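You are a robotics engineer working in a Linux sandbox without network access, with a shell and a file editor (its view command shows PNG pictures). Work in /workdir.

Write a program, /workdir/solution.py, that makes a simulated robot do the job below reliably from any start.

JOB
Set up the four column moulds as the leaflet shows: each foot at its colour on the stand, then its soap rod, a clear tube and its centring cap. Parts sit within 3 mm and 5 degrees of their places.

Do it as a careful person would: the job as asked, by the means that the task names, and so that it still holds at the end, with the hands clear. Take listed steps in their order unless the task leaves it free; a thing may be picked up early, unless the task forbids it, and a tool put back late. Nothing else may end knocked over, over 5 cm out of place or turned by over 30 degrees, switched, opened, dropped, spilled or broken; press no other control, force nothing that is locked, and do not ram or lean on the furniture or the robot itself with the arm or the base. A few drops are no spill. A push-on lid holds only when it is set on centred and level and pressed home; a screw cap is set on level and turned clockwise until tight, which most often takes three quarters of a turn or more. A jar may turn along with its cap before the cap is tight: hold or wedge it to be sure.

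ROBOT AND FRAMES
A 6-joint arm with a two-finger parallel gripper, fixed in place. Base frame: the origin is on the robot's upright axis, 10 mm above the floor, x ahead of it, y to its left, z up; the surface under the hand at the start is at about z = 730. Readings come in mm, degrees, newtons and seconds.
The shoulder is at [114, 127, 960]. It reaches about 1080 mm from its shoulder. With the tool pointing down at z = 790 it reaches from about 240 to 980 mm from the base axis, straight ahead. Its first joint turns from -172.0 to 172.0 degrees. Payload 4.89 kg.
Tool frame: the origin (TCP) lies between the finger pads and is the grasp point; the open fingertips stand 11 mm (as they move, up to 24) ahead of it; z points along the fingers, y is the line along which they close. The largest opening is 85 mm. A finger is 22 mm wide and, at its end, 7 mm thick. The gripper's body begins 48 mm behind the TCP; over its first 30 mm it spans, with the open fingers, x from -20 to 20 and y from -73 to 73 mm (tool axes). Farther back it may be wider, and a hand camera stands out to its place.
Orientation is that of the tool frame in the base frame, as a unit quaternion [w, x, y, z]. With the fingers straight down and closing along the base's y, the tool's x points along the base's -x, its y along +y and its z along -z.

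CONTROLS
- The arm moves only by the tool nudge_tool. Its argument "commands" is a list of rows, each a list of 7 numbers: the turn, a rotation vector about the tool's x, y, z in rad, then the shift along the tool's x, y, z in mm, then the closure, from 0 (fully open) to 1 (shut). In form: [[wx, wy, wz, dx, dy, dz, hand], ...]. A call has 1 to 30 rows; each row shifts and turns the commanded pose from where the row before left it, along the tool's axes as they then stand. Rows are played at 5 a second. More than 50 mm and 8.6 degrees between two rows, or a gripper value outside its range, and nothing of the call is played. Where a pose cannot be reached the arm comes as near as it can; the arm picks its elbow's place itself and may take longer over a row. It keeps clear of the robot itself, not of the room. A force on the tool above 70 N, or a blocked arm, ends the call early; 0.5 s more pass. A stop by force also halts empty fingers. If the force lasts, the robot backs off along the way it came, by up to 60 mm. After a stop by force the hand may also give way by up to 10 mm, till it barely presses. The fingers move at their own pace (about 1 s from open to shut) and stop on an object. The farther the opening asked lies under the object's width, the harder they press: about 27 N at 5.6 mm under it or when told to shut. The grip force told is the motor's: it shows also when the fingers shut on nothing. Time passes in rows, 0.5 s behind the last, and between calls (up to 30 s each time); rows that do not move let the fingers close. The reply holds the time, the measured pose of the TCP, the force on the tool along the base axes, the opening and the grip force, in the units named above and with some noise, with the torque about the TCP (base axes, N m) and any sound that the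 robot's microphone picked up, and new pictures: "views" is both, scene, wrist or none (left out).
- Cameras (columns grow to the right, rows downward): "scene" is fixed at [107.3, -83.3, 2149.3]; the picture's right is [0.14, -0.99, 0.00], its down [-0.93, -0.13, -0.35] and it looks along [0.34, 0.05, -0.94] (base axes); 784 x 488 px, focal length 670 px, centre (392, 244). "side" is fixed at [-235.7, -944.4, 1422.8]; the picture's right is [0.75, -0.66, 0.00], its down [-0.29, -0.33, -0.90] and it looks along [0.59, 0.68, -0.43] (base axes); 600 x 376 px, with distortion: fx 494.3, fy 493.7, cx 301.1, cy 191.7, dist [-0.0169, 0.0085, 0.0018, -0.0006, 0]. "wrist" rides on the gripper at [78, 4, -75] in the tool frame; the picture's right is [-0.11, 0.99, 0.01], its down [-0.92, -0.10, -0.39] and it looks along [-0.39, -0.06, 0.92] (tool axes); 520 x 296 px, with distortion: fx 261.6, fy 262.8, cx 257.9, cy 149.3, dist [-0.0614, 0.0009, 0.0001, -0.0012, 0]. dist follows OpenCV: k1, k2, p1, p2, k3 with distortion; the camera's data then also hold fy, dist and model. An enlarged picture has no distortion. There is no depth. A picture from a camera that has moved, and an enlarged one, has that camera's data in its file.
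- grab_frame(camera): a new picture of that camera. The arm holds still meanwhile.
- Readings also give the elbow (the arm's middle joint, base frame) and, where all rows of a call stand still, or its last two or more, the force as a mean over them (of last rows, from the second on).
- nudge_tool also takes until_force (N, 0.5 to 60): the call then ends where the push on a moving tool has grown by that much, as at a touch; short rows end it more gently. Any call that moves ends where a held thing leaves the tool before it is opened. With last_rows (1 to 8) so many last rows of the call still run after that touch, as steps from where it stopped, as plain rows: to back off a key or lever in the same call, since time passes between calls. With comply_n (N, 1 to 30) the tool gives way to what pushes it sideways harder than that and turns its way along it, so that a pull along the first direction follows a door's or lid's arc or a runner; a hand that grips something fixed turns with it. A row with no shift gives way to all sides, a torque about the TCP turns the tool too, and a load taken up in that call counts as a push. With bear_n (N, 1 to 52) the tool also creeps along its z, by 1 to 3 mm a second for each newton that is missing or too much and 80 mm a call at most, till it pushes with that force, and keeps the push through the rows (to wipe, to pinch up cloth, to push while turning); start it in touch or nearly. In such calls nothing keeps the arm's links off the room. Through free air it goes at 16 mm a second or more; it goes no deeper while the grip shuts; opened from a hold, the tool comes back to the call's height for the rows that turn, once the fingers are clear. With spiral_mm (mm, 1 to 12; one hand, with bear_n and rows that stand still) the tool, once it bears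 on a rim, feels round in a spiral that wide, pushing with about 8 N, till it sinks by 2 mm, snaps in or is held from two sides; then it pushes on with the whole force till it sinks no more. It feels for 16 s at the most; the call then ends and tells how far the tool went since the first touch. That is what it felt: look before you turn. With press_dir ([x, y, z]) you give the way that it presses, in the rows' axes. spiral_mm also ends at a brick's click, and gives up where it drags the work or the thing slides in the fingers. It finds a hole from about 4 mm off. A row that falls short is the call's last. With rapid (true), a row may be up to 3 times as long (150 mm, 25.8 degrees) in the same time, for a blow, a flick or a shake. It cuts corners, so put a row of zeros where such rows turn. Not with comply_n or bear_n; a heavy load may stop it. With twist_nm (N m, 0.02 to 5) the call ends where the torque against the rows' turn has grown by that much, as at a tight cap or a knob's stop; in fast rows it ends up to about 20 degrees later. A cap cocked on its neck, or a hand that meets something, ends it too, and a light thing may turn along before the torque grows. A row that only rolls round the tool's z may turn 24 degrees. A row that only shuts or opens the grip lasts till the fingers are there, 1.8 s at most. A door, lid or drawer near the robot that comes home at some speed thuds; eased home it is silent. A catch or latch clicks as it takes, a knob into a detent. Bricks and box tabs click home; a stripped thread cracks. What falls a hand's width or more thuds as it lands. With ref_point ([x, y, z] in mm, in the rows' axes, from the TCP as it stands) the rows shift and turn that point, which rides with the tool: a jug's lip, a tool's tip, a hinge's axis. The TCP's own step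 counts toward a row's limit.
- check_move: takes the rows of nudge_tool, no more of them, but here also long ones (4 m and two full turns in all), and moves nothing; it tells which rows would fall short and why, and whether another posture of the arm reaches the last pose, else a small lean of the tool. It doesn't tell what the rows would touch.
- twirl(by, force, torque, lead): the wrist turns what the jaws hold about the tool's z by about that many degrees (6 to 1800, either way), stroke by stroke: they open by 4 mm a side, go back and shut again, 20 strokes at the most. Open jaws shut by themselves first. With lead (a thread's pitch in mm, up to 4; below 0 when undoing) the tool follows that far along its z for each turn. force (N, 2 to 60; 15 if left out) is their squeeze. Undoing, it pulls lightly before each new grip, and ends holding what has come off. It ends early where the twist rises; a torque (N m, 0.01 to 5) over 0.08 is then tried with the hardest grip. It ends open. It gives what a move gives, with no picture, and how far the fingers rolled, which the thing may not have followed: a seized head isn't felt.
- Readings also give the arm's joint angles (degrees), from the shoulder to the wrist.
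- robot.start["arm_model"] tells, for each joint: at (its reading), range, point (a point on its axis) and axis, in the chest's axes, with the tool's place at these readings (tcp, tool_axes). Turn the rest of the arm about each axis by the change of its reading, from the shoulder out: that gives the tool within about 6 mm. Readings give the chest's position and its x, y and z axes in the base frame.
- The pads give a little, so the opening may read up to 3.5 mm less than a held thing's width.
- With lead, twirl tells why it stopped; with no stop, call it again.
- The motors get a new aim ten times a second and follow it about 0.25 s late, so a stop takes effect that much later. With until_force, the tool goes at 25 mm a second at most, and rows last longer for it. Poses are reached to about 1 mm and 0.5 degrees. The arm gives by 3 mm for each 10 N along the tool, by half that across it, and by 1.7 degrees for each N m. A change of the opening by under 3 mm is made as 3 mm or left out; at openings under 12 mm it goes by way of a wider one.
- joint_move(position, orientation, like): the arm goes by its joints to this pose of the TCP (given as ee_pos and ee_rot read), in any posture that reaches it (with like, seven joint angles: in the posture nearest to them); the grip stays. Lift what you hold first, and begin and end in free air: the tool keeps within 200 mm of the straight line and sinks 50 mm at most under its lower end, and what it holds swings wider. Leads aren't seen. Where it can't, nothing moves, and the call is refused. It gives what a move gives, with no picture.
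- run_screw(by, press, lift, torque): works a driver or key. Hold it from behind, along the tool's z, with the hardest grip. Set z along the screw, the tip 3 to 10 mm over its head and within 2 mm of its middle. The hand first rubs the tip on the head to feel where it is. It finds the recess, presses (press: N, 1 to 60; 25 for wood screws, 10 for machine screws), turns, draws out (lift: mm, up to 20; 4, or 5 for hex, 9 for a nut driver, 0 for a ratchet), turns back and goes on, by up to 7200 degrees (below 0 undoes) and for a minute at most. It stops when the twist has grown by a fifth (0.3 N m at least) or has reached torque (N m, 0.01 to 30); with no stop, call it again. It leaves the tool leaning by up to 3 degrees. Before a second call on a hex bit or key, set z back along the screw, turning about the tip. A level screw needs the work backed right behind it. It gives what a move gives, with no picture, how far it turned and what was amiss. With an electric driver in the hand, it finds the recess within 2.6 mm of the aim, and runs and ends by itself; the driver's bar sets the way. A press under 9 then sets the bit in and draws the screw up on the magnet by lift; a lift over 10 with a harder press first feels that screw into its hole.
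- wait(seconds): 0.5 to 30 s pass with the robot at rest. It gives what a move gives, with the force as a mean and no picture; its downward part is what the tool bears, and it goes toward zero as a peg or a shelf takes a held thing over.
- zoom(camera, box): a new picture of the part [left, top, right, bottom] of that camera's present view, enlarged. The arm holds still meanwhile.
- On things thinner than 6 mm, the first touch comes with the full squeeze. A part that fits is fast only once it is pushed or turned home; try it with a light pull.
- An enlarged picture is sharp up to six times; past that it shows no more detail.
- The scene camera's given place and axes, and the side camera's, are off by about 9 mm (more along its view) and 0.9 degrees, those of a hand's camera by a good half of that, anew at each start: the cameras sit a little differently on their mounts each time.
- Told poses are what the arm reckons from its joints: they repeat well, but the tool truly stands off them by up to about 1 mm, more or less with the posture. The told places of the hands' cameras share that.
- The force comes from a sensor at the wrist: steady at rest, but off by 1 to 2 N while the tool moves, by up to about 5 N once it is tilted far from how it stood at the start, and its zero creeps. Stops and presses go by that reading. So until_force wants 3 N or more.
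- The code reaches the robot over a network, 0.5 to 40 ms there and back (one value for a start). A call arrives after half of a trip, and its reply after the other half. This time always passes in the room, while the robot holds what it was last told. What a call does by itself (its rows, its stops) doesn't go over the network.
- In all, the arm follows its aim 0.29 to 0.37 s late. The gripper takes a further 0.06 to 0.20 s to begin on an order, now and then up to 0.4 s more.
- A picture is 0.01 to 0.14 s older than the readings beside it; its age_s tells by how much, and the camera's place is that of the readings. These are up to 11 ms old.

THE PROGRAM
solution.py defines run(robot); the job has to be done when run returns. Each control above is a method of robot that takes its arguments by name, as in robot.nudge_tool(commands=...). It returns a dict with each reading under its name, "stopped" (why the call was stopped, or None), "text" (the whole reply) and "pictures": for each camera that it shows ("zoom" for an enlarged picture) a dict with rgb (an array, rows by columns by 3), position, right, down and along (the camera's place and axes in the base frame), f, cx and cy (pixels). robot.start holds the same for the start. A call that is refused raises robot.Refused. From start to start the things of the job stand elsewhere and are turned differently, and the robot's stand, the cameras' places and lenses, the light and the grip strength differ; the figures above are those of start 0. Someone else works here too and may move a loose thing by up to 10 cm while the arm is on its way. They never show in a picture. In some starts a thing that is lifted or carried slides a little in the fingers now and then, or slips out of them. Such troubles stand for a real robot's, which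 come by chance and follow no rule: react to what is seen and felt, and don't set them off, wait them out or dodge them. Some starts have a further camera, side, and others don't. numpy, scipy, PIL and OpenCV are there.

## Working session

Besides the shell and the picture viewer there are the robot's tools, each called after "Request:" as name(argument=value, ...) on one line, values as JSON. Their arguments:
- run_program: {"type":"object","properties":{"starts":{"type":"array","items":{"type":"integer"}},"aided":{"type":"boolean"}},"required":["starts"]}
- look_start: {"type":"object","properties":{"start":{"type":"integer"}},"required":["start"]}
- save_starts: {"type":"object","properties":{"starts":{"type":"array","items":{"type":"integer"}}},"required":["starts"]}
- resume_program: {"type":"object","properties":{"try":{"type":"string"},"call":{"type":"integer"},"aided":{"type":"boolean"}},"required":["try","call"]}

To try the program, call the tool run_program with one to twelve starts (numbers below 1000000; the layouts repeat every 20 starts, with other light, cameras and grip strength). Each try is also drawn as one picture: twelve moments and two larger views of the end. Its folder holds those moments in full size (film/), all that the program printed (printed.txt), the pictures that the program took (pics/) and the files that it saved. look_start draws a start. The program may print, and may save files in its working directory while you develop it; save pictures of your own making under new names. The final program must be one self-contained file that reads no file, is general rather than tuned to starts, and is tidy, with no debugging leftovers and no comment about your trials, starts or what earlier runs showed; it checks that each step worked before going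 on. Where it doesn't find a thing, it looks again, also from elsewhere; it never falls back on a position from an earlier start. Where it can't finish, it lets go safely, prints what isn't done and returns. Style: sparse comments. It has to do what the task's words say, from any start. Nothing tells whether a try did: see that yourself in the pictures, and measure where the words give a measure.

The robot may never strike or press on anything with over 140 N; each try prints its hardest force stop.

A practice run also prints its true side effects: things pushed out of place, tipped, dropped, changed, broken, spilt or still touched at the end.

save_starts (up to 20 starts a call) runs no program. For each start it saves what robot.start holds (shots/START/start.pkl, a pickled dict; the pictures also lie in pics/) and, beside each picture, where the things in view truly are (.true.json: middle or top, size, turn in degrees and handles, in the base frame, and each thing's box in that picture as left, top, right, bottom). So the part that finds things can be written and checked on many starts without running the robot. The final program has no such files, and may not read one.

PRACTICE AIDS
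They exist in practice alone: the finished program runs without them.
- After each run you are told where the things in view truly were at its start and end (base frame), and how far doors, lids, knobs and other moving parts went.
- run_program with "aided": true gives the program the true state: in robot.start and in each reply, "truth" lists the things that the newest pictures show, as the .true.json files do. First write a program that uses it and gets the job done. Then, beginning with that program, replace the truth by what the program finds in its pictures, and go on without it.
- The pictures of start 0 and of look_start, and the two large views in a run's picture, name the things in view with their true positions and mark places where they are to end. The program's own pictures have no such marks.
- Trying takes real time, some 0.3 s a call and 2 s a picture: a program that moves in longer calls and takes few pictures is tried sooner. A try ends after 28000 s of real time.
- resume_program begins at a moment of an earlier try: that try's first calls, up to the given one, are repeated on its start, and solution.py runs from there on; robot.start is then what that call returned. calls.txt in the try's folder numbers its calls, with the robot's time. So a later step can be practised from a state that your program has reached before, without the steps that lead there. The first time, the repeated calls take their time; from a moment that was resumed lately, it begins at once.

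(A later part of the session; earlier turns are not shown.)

```bash
cd /workdir; ls runs | tail -20; wc -l dev/p*.py; cat runs/011_start0/log.txt | head -300
```

```text
006_start18
006_start2
006_start3
006_start4
006_start7
006_start8
007_start8
008_start8
009_start2
009_start8
010_start10
010_start13
010_start16
010_start18
011_start0
011_start1
011_start3
011_start4
011_start5
011_start6
  226 dev/p1_geom.py
  270 dev/p2_vision.py
  144 dev/p3_find.py
  247 dev/p4_arm.py
  292 dev/p5_eyes.py
  301 dev/p6_job.py
   36 dev/p9_debug.py
 1516 total
25 stand 0.61
32   cal 0.58 0.943
36   cal 0.59 0.960
39   cal 0.59 0.959
43   cal 0.56 0.933
47   cal 0.61 0.954
50   cal 0.63 0.943
54   cal 0.58 0.952
58   cal 0.61 0.943
58 calibrated 0.57 scale 0.9770 [5.2 4.5 1.0] [-0.3  0.2  0.2] #15 t0.0 at [593.4 -82.6 742.0] y-10.5
64   spot yellow foot 0.50 #16 t1.7 at [623.6 207.5 753.1] y179.9
64   spot red foot 0.50 #16 t1.5 at [468.7 211.2 755.3] y134.6
64   spot purple foot 0.65 #16 t8.9 at [750.5 135.7 750.9] y49.4
64   spot green foot 0.54 #16 t1.4 at [547.6 183.4 752.3] y-95.2
64   spot yellow rod 0.39 #16 t1.2 at [ 584.1 -287.3  791.2] y37.7
64   spot red rod 0.42 #16 t4.8 at [ 742.3 -282.0  794.1] y-64.9
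64   spot purple rod 0.41 #16 t2.7 at [ 505.9 -292.3  792.5] y-20.3
64   spot green rod 0.41 #16 t3.5 at [ 665.2 -286.7  789.8] y132.2
64   spot yellow cap 0.47 #16 t2.2 at [616.9 286.0 728.2] y-11.3
64   spot red cap 0.51 #16 t1.8 at [736.7 258.5 731.0] y-34.4
64   spot purple cap 0.47 #16 t2.8 at [551.3 267.4 724.9] y-14.9
64   spot green cap 0.53 #16 t2.3 at [471.7 293.4 724.7] y23.3
64   spot tube 0.56 #16 t1.7 at [ 557.4 -380.8  769.4] y-5.0
64   spot tube 0.37 0.40 0.54 #16 t1.8 at [ 680.5 -347.3  774.9] y1.2
64   spot tube 0.37 0.40 0.11 0.08 0.11 0.29 0.32 0.18 0.25 0.22 #16 t1.8 at [ 749.1 -336.9  775.3] y0.0
64   spot tube 0.37 0.11 0.08 0.11 0.15 0.29 0.32 0.18 0.25 0.22 #16 t1.5 at [ 493.2 -388.5  774.8] y-1.2
64 == foot 0
108   inspect yellow foot 0.64 #17 t0.2 at [623.5 208.4 758.0] y179.7
108   plan cost 2.6 lean 0 0 w 43.0
115   hover 0.73 [ 0.1  0.4 -0.6] #18 t0.2 at [623.5 208.8 757.4] y179.8
120   grip 42.4 of 43.0 [0.2, 0.5, 0.3]
128   stand 0.62 1.00 [0.3 0.5 0.6]
128   hold 0.69 [-0.5 -0.6  0.6] [-0.0  0.1 -0.2] #20 t0.2 at [481.3 -53.0 833.4] y-10.2
131   hold 0.72 [ 0.0  0.0 -0.0] [-0.0  0.0 -0.1] #22 t0.3 at [482.2 -54.2 778.1] y-10.6
131   support stand 0.66 [0.3 0.5 0.9] #22 t0.0 at [593.7 -82.3 742.9] y-10.5
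135    stop row 9: the force on the tool chang [483.3, -54.1, 789.0] [-0.3, 0.6, 0.7] 42.4
135   push -0.1 [ 0.5 -0.5]
138   confirm yellow foot 0.69 [1.0] [ 0.5 -0.2  1.5] #23 t0.1 at [482.9 -54.4 762.5] y-10.7
138 == foot 1
141   inspect red foot 0.61 #24 t0.7 at [469.5 214.1 757.4] y134.8
141   plan cost 2.6 lean 1 0 w 43.0
148   hover 0.71 [-0.0  0.0  0.2] #25 t0.5 at [469.4 214.1 757.6] y134.7
153   grip 42.4 of 43.0 [-0.2, 0.6, 0.2]
160   stand 0.60 1.00 [0.5 0.3 0.8]
160   hold 0.67 [-0.5  0.9  0.7] [-0.3  0.1 -0.2] #27 t0.6 at [556.8 -70.1 833.3] y-10.2
163   hold 0.69 [ 0.1  0.0 -0.2] [-0.0  0.0 -0.1] #29 t0.0 at [557.1 -68.8 777.1] y-10.6
163   support stand 0.75 [0.5 0.3 1.0] #29 t0.0 at [593.9 -82.4 743.0] y-10.5
166    stop row 6: the force on the tool chang [558.1, -67.5, 794.5] [-0.1, 0.7, -0.6] 42.4
166   push 5.0 [ 0.0 -0.0]
166   push 5.0 [ 0.0 -0.0]
168    stop row 6: the force on the tool chang [558.6, -67.9, 789.4] [-0.5, 0.9, 1.2] 42.4
168   push -0.1 [ 0.5 -0.4]
171   confirm red foot 0.65 [1.0] [ 0.8 -0.1  1.5] #30 t0.1 at [558.2 -68.2 762.4] y-10.9
171 == foot 2
185   inspect purple foot 0.71 #31 t10.5 at [749.7 137.0 754.7] y49.5
185   plan cost 5.1 lean 7 15 w 43.0
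202   hover 0.77 [ 0.1 -0.3 -1.1] #32 t10.5 at [749.8 136.7 753.6] y49.5
206   grip 42.4 of 43.0 [0.6, 0.4, 3.6]
212   stand 0.67 1.00 [-0.6  0.9  0.0]
212   hold 0.72 [-0.6  0.6  0.0] [-0.0  0.2 -0.1] #34 t0.2 at [ 632.2  -82.5 1088.3] y-10.4
226   hold 0.76 [ 0.0  0.0 -0.0] [-0.0  0.0 -0.1] #36 t0.2 at [631.2 -80.9 777.1] y-10.2
226   support stand 0.61 [0.4 0.4 0.4] #36 t0.0 at [593.8 -82.3 742.4] y-10.3
230    stop row 8: the force on the tool chang [627.6, -77.3, 792.0] [1.3, 0.9, 0.4] 42.4
230   push 0.6 [-0.2  0.3]
233   confirm purple foot 0.73 [0.9] [-0.7  0.8  1.2] #37 t0.5 at [631.6 -81.1 762.2] y-10.4
233 == foot 3
236   inspect green foot 0.65 #38 t0.2 at [547.3 185.0 757.8] y-95.3
236   plan cost 2.5 lean 0 0 w 43.0
241   hover 0.71 [ 0.1  0.0 -0.3] #39 t0.0 at [547.4 185.0 757.4] y-95.2
246   grip 42.4 of 43.0 [-0.2, 0.5, 0.6]
251   stand 0.65 1.00 [0.7 0.7 0.3]
251   hold 0.70 [0.3 0.0 0.6] [-0.1  0.3 -0.1] #41 t0.2 at [707.0 -96.5 832.0] y-10.4
254   hold 0.71 [ 0.0  0.0 -0.0] [-0.0  0.0  0.0] #43 t0.2 at [706.9 -95.7 776.8] y-10.5
254   support stand 0.67 [1.0 0.5 0.5] #43 t0.0 at [594.4 -82.1 742.6] y-10.5
258    stop row 8: the force on the tool chang [707.9, -95.7, 789.6] [-0.2, 0.3, 0.9] 42.4
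258   push 0.4 [ 0.3 -0.1]
261   confirm green foot 0.65 [1.0] [0.5 0.1 1.2] #44 t0.9 at [707.7 -95.6 762.1] y-10.5
261 == rod 0
264   inspect yellow rod 0.57 #45 t0.1 at [ 584.3 -287.2  797.3] y38.0
264   plan cost 0.1 lean 0 0 w 24.7
268   hover 0.47 [ 0.1 -0.0  0.0] #46 t0.1 at [ 584.4 -287.3  797.3] y38.0
274   grip 24.8 of 24.7 [0.3, 0.7, 0.7]
278   stand 0.55 0.98 [ 1.0 -0.1 -0.0]
278   hold 0.64 [-0.5  0.5  1.4] [ 0.1  0.2 -0.2] #48 t0.3 at [482.7 -53.9 932.9] y61.7
283   hold 0.70 [0.0 0.0 0.3] [-0.0  0.2  0.0] #50 t0.4 at [482.1 -54.7 838.7] y61.7
283   support stand 0.54 [0.7 0.2 0.0] #50 t0.0 at [594.2 -82.3 742.1] y-10.4
283   support yellow foot 0.54 [ 0.3 -0.1  1.5] #50 t0.3 at [482.7 -54.3 762.5] y-10.6
287    stop row 11: the force on the tool chan [482.0, -53.1, 867.8] [0.1, 0.5, 1.3] 24.8
287   push -0.3 [ 0.5 -0.7]
291   confirm yellow rod 0.69 [0.7] [ 0.3 -0.7  0.9] #51 t0.5 at [482.7 -54.9 817.6] y-10.6
291 == rod 1
302   inspect red rod 0.61 #52 t3.8 at [ 743.7 -281.6  795.4] y-70.0
302   plan cost 1.9 lean 4 0 w 22.7
315   hover 0.33 [-0.6  0.1  1.2] #53 t3.9 at [ 743.1 -281.5  796.6] y-69.8
321   grip 23.2 of 22.7 [-0.4, 0.2, 2.1]
326   stand 0.63 0.95 [-0.0 -0.2  0.2]
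326   hold 0.67 [ 3.9 -4.1  0.5] [2.3 2.1 0.9] #55 t3.4 at [ 554.2  -69.5 1118.4] y-11.5
338   hold 0.70 [ 0.1  0.5 -0.2] [-0.3  0.0 -0.2] #57 t0.4 at [558.3 -67.3 837.9] y-10.7
338   support stand 0.59 [0.5 0.1 0.4] #57 t0.0 at [594.0 -82.5 742.4] y-10.4
338   support red foot 0.52 [ 0.5 -0.3  1.5] #57 t0.1 at [557.8 -68.3 762.4] y-11.1
343    stop row 11: the force on the tool chan [558.5, -68.6, 866.7] [0.0, 0.7, 0.9] 23.2
343   push -0.2 [1.6 1.0]
346   confirm red rod 0.64 [0.8] [0.7 1.0 1.6] #58 t0.5 at [558.1 -67.1 818.3] y-10.4
346 == rod 2
350   inspect purple rod 0.61 #59 t0.7 at [ 506.2 -292.2  798.0] y-19.1
350   plan cost 0.1 lean 1 0 w 21.2
354   hover 0.65 [ 0.2 -0.1 -0.6] #60 t0.6 at [ 506.4 -292.3  797.5] y-19.3
359   grip 21.1 of 21.2 [-0.1, 1.1, 1.0]
364   stand 0.68 1.00 [-0.4 -0.2  0.5]
364   hold 0.67 [0.5 0.3 1.4] [-0.0  0.6 -0.3] #62 t0.4 at [632.8 -81.8 957.3] y-10.1
369   hold 0.75 [ 0.0 -0.1  0.2] [ 0.0  0.1 -0.0] #64 t0.1 at [632.3 -82.5 838.4] y-10.6
369   support stand 0.67 [0.6 0.4 0.6] #64 t0.0 at [594.0 -82.3 742.6] y-10.4
369   support purple foot 0.66 [-0.1  0.1  1.3] #64 t0.2 at [632.1 -81.8 762.3] y-10.4
374    stop row 12: the force on the tool chan [630.8, -81.7, 868.4] [-0.4, 0.7, 0.7] 21.1
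374   push 0.1 [ 0.2 -0.5]
377   confirm purple rod 0.70 [0.8] [ 0.7 -0.7  1.6] #65 t0.5 at [633.0 -82.5 818.3] y-10.5
377 == rod 3
381   inspect green rod 0.54 #66 t2.3 at [ 663.7 -286.2  798.1] y132.6
381   plan cost 1.9 lean 2 0 w 15.4
386   hover 0.57 [-1.2  0.7 -1.5] #67 t0.1 at [ 662.5 -285.5  796.6] y131.5
392   grip 15.3 of 15.4 [-0.5, 0.6, 0.7]
396   stand 0.63 0.96 [ 0.2 -0.2  0.4]
396   hold 0.62 [0.6 0.2 0.8] [-0.1  0.2  0.1] #69 t0.2 at [707.3 -95.3 958.1] y169.4
402   hold 0.64 [ 0.2 -0.0  0.1] [ 0.0  0.2 -0.1] #71 t0.2 at [706.8 -95.7 838.5] y169.4
402   support stand 0.64 [0.3 0.0 0.6] #71 t0.0 at [593.7 -82.7 742.6] y-10.4
402   support green foot 0.50 [ 0.7 -0.2  1.4] #71 t0.4 at [707.8 -95.9 762.3] y-10.9
406    stop row 12: the force on the tool chan [707.4, -96.1, 867.5] [-0.5, 0.2, 0.8] 15.3
406   push -0.3 [-0.6  0.1]
410   confirm green rod 0.60 [0.7] [-0.4 -0.0  1.0] #72 t0.1 at [706.9 -95.7 817.7] y-10.5
410 == tube 0
415   inspect tube 0.56 #73 t0.3 at [ 492.5 -388.4  783.8] y1.0
415   plan cost 0.2 lean 0 0 w 50.0
422   hover 0.19 [0.1 0.1 0.2] #74 t0.3 at [ 492.6 -388.3  784.0] y1.1
422 !! yellow column: the tube is no longer where it was
424 == tube 0
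426   spot tube 0.23 0.10 0.08 0.10 0.06 0.24 0.19 0.11 0.14 0.14 #75 t77.7 at [ 506.8 -345.9  767.7] y97.6
458   spot tube 0.38 0.11 0.09 0.08 0.08 0.18 0.17 0.17 0.00 0.16 #76 t1.6 at [ 494.0 -388.9  772.7] y-2.8
491   inspect tube 0.15 #77 t3.8 at [ 491.3 -388.9  777.8] y-14.3
491   spot tube 0.11 0.09 0.08 0.08 0.11 0.18 0.17 0.17 0.00 0.16 #77 t88.9 at [945.8 372.3 768.4] y157.9
517   spot tube 0.40 0.32 0.11 0.10 0.09 0.59 #78 t99.5 at [909.0  69.4 761.1] y1.2
555   inspect tube 0.07 #79 t95.6 at [893.9  60.3 754.9] y3.6
555   spot tube 0.40 0.32 0.11 0.10 0.09 0.28 0.45 0.00 0.17 0.21 #79 t85.2 at [346.1 190.6 763.2] y84.6
597   inspect tube 0.14 #80 t93.6 at [321.7 184.3 751.1] y75.7
604   spot tube 0.20 0.09 0.08 0.08 0.07 0.21 0.25 0.16 0.16 0.12 #81 t74.7 at [ 506.3 -340.8  762.7] y80.8
632   spot tube 0.43 0.20 0.00 0.06 0.09 0.00 0.16 0.17 0.13 0.14 #82 t0.7 at [ 491.7 -388.9  781.1] y8.8
667   inspect tube 0.53 #83 t0.2 at [ 493.3 -388.3  783.4] y14.3
667   plan cost 2.9 lean 0 0 w 50.0
673   hover 0.52 [-0.4  0.2  0.6] #84 t0.3 at [ 492.9 -388.1  784.1] y14.7
678   grip 49.6 of 50.0 [-0.2, 0.8, 0.9]
685   stand 0.57 0.75 [ 1.1  0.0 -0.0]
685   hold 0.47 [-0.2  0.3  0.7] [-0.0  0.3  0.3] #86 t0.4 at [482.5 -54.1 957.0] y124.0
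687   hold 0.51 [ 0.1 -0.1  0.0] [0.1 0.1 0.4] #88 t0.0 at [482.5 -54.4 933.3] y124.1
687   support stand 0.49 [ 0.3 -0.1  0.2] #88 t0.0 at [593.7 -82.5 742.2] y-10.4
687   support yellow foot 0.53 [ 0.0 -0.4  1.5] #88 t0.3 at [482.5 -54.7 762.5] y-10.5
692   hold 0.55 [-0.0  0.0  0.0] [-0.0  0.0  0.0] #90 t0.1 at [481.7 -54.3 831.9] y124.5
692   support stand 0.54 [0.6 0.2 0.2] #90 t0.0 at [594.1 -82.1 742.2] y-10.3
692   support yellow foot 0.44 [0.1 0.1 1.5] #90 t0.5 at [482.4 -54.2 762.4] y-10.8
696    stop row 12: the force on the tool chan [482.6, -53.6, 845.7] [-0.2, 0.9, 1.3] 49.6
696   push -0.9 [0.5 0.2]
700   confirm tube 0.57 [0.6] [ 0.1 -0.0 -0.1] #91 t0.2 at [482.5 -54.2 807.8] y-10.1
700 == tube 1
705   inspect tube 0.26 #92 t0.2 at [ 678.0 -346.2  783.4] y3.0
707   spot tube 0.26 0.10 0.09 0.20 0.19 0.14 0.12 0.23 #93 t0.1 at [ 677.8 -346.4  782.7] y2.3
740   spot tube 0.54 #94 t1.8 at [ 680.5 -347.4  774.9] y0.3
768   inspect tube 0.09 #95 t4.8 at [ 675.5 -347.1  778.6] y5.6
768   spot tube 0.11 0.09 0.09 0.10 0.10 0.20 0.17 0.00 0.19 0.23 #95 t100.7 at [878.3 351.5 787.9] y10.1
791   spot tube 0.29 0.28 0.10 0.06 0.55 #96 t99.3 at [906.0  68.7 764.3] y9.9
828   inspect tube 0.07 #97 t95.9 at [895.6  60.6 759.3] y12.1
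828   spot tube 0.29 0.28 0.10 0.06 0.44 0.26 0.29 0.17 0.12 #97 t85.0 at [346.9 193.4 756.7] y93.8
870   inspect tube 0.18 #98 t92.5 at [354.7 182.0 754.4] y92.2
878   spot tube 0.11 0.13 0.09 0.10 0.00 0.16 0.22 0.10 0.13 0.15 #99 t89.4 at [ 837.9 -239.9  765.6] y17.7
904   spot tube 0.12 0.08 0.08 0.06 0.15 0.24 0.17 0.10 0.12 #100 t82.7 at [ 498.1 -385.2  778.9] y3.4
931   spot tube 0.45 0.09 0.08 0.09 0.06 0.00 0.00 0.28 0.16 0.00 #101 t0.5 at [ 677.1 -349.4  781.1] y1.9
968   inspect tube 0.16 #102 t2.1 at [ 677.3 -347.7  782.2] y21.8
968   spot tube 0.09 0.08 0.09 0.06 0.08 0.00 0.00 0.28 0.16 0.00 #102 t88.6 at [901.7 311.2 756.7] y166.2
1000   spot tube 0.23 0.21 0.08 0.08 0.10 0.48 0.00 0.25 0.21 0.28 #103 t91.0 at [914.8 110.0 744.6] y152.4
1032   inspect tube 0.12 #104 t89.1 at [901.8 116.5 759.5] y153.4
1032   spot tube 0.23 0.21 0.08 0.08 0.10 0.00 0.48 0.25 0.21 0.28 #104 t87.9 at [914.0 100.9 743.2] y-23.8
1066   inspect tube 0.11 #105 t88.3 at [915.8  94.4 745.6] y-21.8
1072   spot tube 0.16 0.01 0.05 0.05 0.00 0.60 #106 t97.0 at [889.4 356.8 767.8] y-11.4
1102   inspect tube 0.15 #107 t91.3 at [891.3 360.3 770.6] y-18.9
1102   spot tube 0.16 0.01 0.05 0.05 0.00 0.00 0.12 0.19 0.42 0.26 #107 t95.9 at [896.1  31.7 769.7] y152.5
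1134   inspect tube 0.09 #108 t95.9 at [894.3  31.2 760.4] y154.7
1139   spot tube 0.28 0.20 0.11 0.10 0.26 0.58 #109 t89.7 at [917.5 105.3 741.9] y-148.7
1176   inspect tube 0.09 #110 t81.2 at [916.3  93.6 752.0] y-146.8
1176   spot tube 0.28 0.20 0.11 0.10 0.26 0.00 0.41 0.49 0.00 0.15 #110 t88.1 at [915.0 114.8 745.8] y172.2
1217   inspect tube 0.09 #111 t87.3 at [899.0 116.6 742.2] y173.1
1223   spot tube 0.35 0.23 0.09 0.23 0.11 0.11 0.16 0.12 0.16 #112 t1.3 at [ 677.4 -345.2  783.4] y5.4
1223 !! red column: the tube was not found
1250 == tube 1
1254   spot tube 0.28 0.17 0.16 0.20 0.12 0.30 0.39 0.39 0.30 0.15 #113 t86.8 at [891.4 136.0 790.0] y70.6
1282   inspect tube 0.07 #114 t88.7 at [893.4 133.0 788.2] y72.0
1282   spot tube 0.28 0.17 0.16 0.20 0.12 0.30 0.39 0.30 0.15 0.45 #114 t90.0 at [869.3 121.3 787.2] y175.9
1312   inspect tube 0.23 #115 t92.9 at [863.5 121.4 778.8] y177.9
1320   spot tube 0.51 #116 t1.8 at [ 680.7 -347.5  774.5] y-0.5
1349   inspect tube 0.08 #117 t1.2 at [ 676.9 -341.3  777.5] y5.2
1349   spot tube 0.12 0.09 0.08 0.08 0.10 0.19 0.18 0.00 0.20 0.18 #117 t79.0 at [937.2 341.5 753.4] y98.5
1372   spot tube 0.31 0.26 0.11 0.08 0.46 0.25 0.56 #118 t99.0 at [904.7  68.8 763.8] y10.1
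1409   inspect tube 0.07 #119 t96.0 at [897.2  61.3 755.7] y12.9
1409   spot tube 0.31 0.26 0.11 0.08 0.46 0.25 0.00 0.15 0.33 #119 t85.2 at [346.2 193.0 759.0] y93.5
1452   inspect tube 0.17 #120 t92.5 at [355.0 184.4 756.8] y105.8
1459   spot tube 0.10 0.09 0.13 0.05 0.19 0.17 0.09 0.15 0.17 #121 t90.0 at [ 844.5 -238.6  759.8] y0.5
1486   spot tube 0.10 0.06 0.07 0.15 0.23 0.16 0.19 0.18 #122 t82.7 at [ 494.1 -390.3  740.3] y-8.7
1514   spot tube 0.44 0.09 0.08 0.07 0.06 0.00 0.00 0.17 0.25 0.22 #123 t0.5 at [ 677.1 -349.4  781.4] y-20.6
1552   inspect tube 0.21 #124 t0.9 at [ 680.2 -349.8  774.4] y-8.5
1552   spot tube 0.09 0.08 0.07 0.12 0.06 0.00 0.00 0.17 0.25 0.12 #124 t90.2 at [ 695.2 -397.1  737.9] y94.0
1583   spot tube 0.26 0.20 0.09 0.11 0.06 0.50 #125 t92.1 at [911.9 101.6 741.4] y158.9
1609   inspect tube 0.09 #126 t97.2 at [901.7 114.1 765.9] y162.2
1609   spot tube 0.26 0.20 0.09 0.11 0.06 0.37 0.36 0.51 #126 t91.0 at [914.1 110.4 745.9] y166.7
1640   inspect tube 0.10 #127 t89.9 at [900.0 119.4 754.5] y167.9
1646   spot tube 0.16 0.02 0.00 0.09 0.03 0.57 #128 t97.0 at [893.5 357.3 764.6] y-11.2
1675   inspect tube 0.16 #129 t91.6 at [914.4 356.8 775.2] y-16.1
1675   spot tube 0.16 0.02 0.00 0.09 0.03 0.00 0.17 0.10 0.48 #129 t95.9 at [902.9  28.3 764.5] y149.9
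1711   inspect tube 0.09 #130 t96.4 at [914.4  25.5 772.1] y156.5
1716   spot tube 0.23 0.28 0.11 0.12 0.21 0.51 #131 t88.8 at [914.6 106.2 744.4] y166.1
1753   inspect tube 0.12 #132 t88.9 at [921.1 114.6 762.2] y165.8
1753   spot tube 0.23 0.28 0.11 0.12 0.21 0.00 0.38 0.00 0.18 0.00 #132 t91.8 at [887.0 207.3 742.9] y168.4
1792   inspect tube 0.12 #133 t90.5 at [885.5 204.5 726.4] y165.4
1798   spot tube 0.39 0.22 0.25 0.15 0.10 0.16 0.18 0.11 0.08 0.14 #134 t0.1 at [ 678.0 -346.6  782.6] y6.3
1828   inspect tube 0.28 #135 t0.4 at [ 677.8 -346.6  783.4] y5.4
1828   spot tube 0.22 0.25 0.15 0.10 0.07 0.16 0.18 0.11 0.08 0.14 #135 t1.9 at [294.1 -67.1 774.1] y28.9
1828 !! red column: the tube was not found
1857 == tube 1
1859   spot tube 0.26 0.14 0.10 0.27 0.19 0.28 0.11 0.21 #136 t84.5 at [ 750.4 -261.4  764.3] y11.2
1892   spot tube 0.51 #137 t1.8 at [ 680.7 -347.4  774.7] y1.1
1921   inspect tube 0.07 #138 t1.9 at [ 692.6 -335.6  776.5] y-0.6
1921   spot tube 0.11 0.10 0.10 0.08 0.11 0.19 0.17 0.17 0.17 0.23 #138 t100.7 at [878.6 351.6 787.8] y12.7
1944   spot tube 0.30 0.27 0.11 0.09 0.43 0.24 0.58 #139 t99.3 at [907.3  69.1 762.3] y2.1
1982   inspect tube 0.06 #140 t97.6 at [897.0  61.2 759.7] y3.3
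1982   spot tube 0.30 0.27 0.11 0.09 0.43 0.24 0.28 0.26 0.14 #140 t85.1 at [346.5 194.1 755.4] y81.4
2024   inspect tube 0.18 #141 t92.1 at [354.3 202.2 759.7] y78.8
2031   spot tube 0.10 0.14 0.09 0.10 0.19 0.09 0.15 0.10 0.10 #142 t91.6 at [ 842.8 -238.2  761.0] y18.8
2058   spot tube 0.12 0.08 0.08 0.17 0.19 0.15 0.10 0.18 #143 t82.6 at [ 498.1 -385.2  777.6] y10.5
2085   spot tube 0.44 0.09 0.09 0.07 0.09 0.00 0.00 0.15 0.00 0.24 #144 t0.6 at [ 676.8 -349.4  781.3] y0.4
2123   inspect tube 0.18 #145 t3.7 at [ 680.6 -344.4  782.5] y0.4
2123   spot tube 0.09 0.09 0.07 0.09 0.07 0.00 0.00 0.15 0.26 0.21 #145 t85.9 at [897.4 299.6 762.0] y161.7
2153   spot tube 0.24 0.19 0.08 0.08 0.06 0.50 #146 t90.9 at [912.2 110.8 743.3] y155.9
2182   inspect tube 0.12 #147 t88.2 at [900.2 116.8 754.6] y154.8
2182   spot tube 0.24 0.19 0.08 0.08 0.06 0.36 0.00 0.23 0.19 0.25 #147 t90.5 at [902.6  29.2 738.2] y175.7
2216   inspect tube 0.16 #148 t90.0 at [908.5  35.1 748.8] y-169.8
2222   spot tube 0.24 0.01 0.08 0.04 0.00 0.53 #149 t97.3 at [892.3 357.0 765.7] y-3.2
2250   inspect tube 0.17 #150 t101.6 at [893.0 362.8 775.9] y9.5
2250   spot tube 0.24 0.01 0.08 0.04 0.00 0.00 0.14 0.06 0.26 0.23 #150 t95.0 at [377.4  -5.0 748.7] y-6.3
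2279   spot tube 0.25 0.22 0.11 0.25 0.12 0.46 #151 t91.7 at [898.1 115.7 768.3] y167.8
2315   inspect tube 0.35 #152 t90.5 at [882.1 124.8 769.0] y-167.6
2315   spot tube 0.25 0.22 0.11 0.25 0.12 0.00 0.40 0.00 0.31 0.11 #152 t88.4 at [873.4 207.8 764.3] y154.8
2354   inspect tube 0.11 #153 t91.3 at [881.9 187.0 753.5] y152.7
2360   spot tube 0.39 0.25 0.26 0.16 0.18 0.13 0.17 0.18 0.20 #154 t1.5 at [ 676.8 -345.2  784.0] y-6.8
2390   inspect tube 0.29 #155 t1.6 at [ 677.5 -344.9  784.6] y-19.1
2390   spot tube 0.25 0.26 0.16 0.08 0.18 0.13 0.18 0.17 0.20 #155 t5.5 at [277.4 -61.8 770.1] y-16.3
2390 !! red column: the tube was not found
2418 == tube 1
2420   spot tube 0.36 0.11 0.15 0.12 0.19 0.28 0.27 0.22 0.13 #156 t0.2 at [ 677.7 -346.2  783.5] y2.0
2449   inspect tube 0.31 #157 t0.3 at [ 677.8 -346.6  783.5] y2.0
2449   spot tube 0.11 0.15 0.12 0.09 0.19 0.28 0.27 0.22 0.13 #157 t84.2 at [ 750.8 -261.7  762.2] y13.0
2482   spot tube 0.53 #158 t1.8 at [ 680.4 -347.3  775.2] y1.1
2512   inspect tube 0.11 #159 t1.4 at [ 677.8 -346.2  779.9] y3.0
2512   spot tube 0.11 0.09 0.09 0.11 0.10 0.18 0.17 0.00 0.16 0.21 #159 t85.1 at [915.1 365.1 752.9] y145.4
2533   spot tube 0.30 0.28 0.11 0.08 0.09 0.43 0.22 0.50 #160 t99.5 at [906.1  68.9 763.6] y-7.8
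2570   inspect tube 0.06 #161 t95.8 at [896.6  60.1 762.1] y-5.2
2570   spot tube 0.30 0.28 0.11 0.08 0.09 0.43 0.22 0.16 0.19 0.30 #161 t85.2 at [346.9 196.6 751.0] y81.2
2613   inspect tube 0.19 #162 t92.6 at [354.1 204.5 758.5] y93.6
2620   spot tube 0.10 0.08 0.12 0.08 0.19 0.16 0.09 0.15 0.10 #163 t88.4 at [ 843.9 -239.6  761.4] y9.5
2647   spot tube 0.23 0.09 0.09 0.09 0.14 0.26 0.15 0.10 0.10 #164 t82.7 at [ 498.6 -384.7  782.0] y-5.2
2675   spot tube 0.45 #165 t0.5 at [ 677.1 -348.8  781.7] y2.5
2708   inspect tube 0.14 #166 t0.3 at [ 678.1 -346.3  783.2] y3.5
2708   spot tube 0.08 0.07 0.09 0.08 0.07 0.00 0.00 0.26 0.14 0.29 #166 t91.1 at [ 695.3 -399.3  737.0] y91.4
2739   spot tube 0.27 0.19 0.09 0.10 0.07 0.50 #167 t92.1 at [912.0 101.2 740.9] y157.7
2768   inspect tube 0.04 #168 t93.6 at [916.2 100.5 734.3] y158.4
2768   spot tube 0.27 0.19 0.09 0.10 0.07 0.36 0.38 0.50 #168 t91.1 at [912.4 110.4 743.0] y178.4
2801   inspect tube 0.11 #169 t89.7 at [920.1 115.1 755.3] y179.5
2807   spot tube 0.15 0.04 0.06 0.07 0.03 0.61 #170 t99.9 at [890.6 355.3 766.6] y-8.1
2836   inspect tube 0.10 #171 t94.7 at [894.6 359.4 755.7] y-15.1
2836   spot tube 0.15 0.04 0.06 0.07 0.03 0.00 0.47 #171 t96.0 at [897.6  30.8 768.7] y156.1
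2871   inspect tube 0.10 #172 t95.3 at [893.4  30.6 757.5] y160.7
2876   spot tube 0.22 0.22 0.11 0.11 0.26 0.54 #173 t89.0 at [917.8 105.3 744.5] y151.0
2912   inspect tube 0.10 #174 t94.7 at [915.8  92.5 754.2] y140.0
2912   spot tube 0.22 0.22 0.11 0.11 0.26 0.00 0.39 0.49 #174 t88.1 at [914.6 114.9 746.5] y172.0
2951   inspect tube 0.11 #175 t88.9 at [903.7 115.2 756.4] y170.2
2956   spot tube 0.37 0.25 0.19 0.18 0.15 0.00 0.18 0.11 #176 t0.2 at [ 678.1 -346.7  782.9] y-2.1
2986   inspect tube 0.30 #177 t0.4 at [ 677.8 -346.5  783.9] y4.8
2986   spot tube 0.25 0.19 0.16 0.18 0.15 0.00 0.18 0.11 #177 t0.3 at [ 256.8 -104.1  778.0] y-2.2
2986 !! red column: the tube was not found
3016 == tube 1
3018   spot tube 0.34 0.14 0.11 0.09 0.27 0.21 0.27 0.18 0.16 #178 t0.2 at [ 677.6 -345.9  783.1] y0.2
3047   inspect tube 0.29 #179 t0.4 at [ 677.5 -346.4  783.8] y15.8
3047   spot tube 0.14 0.11 0.09 0.06 0.27 0.21 0.27 0.18 0.16 #179 t90.6 at [ 732.9 -233.8  765.3] y91.2
3080   spot tube 0.52 #180 t1.8 at [ 680.5 -347.4  774.9] y-6.1
3110   inspect tube 0.07 #181 t2.0 at [ 676.6 -345.0  782.3] y-9.2
3110   spot tube 0.11 0.10 0.08 0.11 0.10 0.19 0.17 0.16 0.00 0.21 #181 t84.0 at [914.5 365.1 754.3] y157.9
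3132   spot tube 0.30 0.28 0.11 0.08 0.12 0.44 #182 t85.1 at [345.8 187.8 766.1] y80.7
3166   inspect tube 0.08 #183 t83.3 at [330.7 205.6 761.4] y83.0
3166   spot tube 0.30 0.28 0.11 0.08 0.12 0.22 0.33 0.00 0.52 #183 t99.4 at [905.4  68.4 763.7] y-7.8
3207   inspect tube 0.09 #184 t99.6 at [905.4  65.5 758.6] y-12.8
3213   spot tube 0.10 0.09 0.09 0.12 0.09 0.15 0.20 0.16 0.10 0.10 #185 t89.9 at [ 843.5 -238.8  760.9] y1.3
3239   spot tube 0.19 0.12 0.09 0.08 0.21 0.17 0.16 0.18 0.12 #186 t82.6 at [ 498.1 -384.9  779.7] y-5.9
3266   spot tube 0.43 #187 t0.5 at [ 677.3 -349.4  781.6] y14.4
3302   inspect tube 0.20 #188 t0.2 at [ 678.2 -346.1  783.5] y5.3
3302   spot tube 0.08 0.08 0.08 0.06 0.00 0.00 0.14 0.24 0.24 #188 t91.3 at [ 695.9 -378.2  761.6] y81.6
3334   spot tube 0.25 0.21 0.09 0.08 0.07 0.50 #189 t92.2 at [911.9 100.9 740.8] y159.2
```

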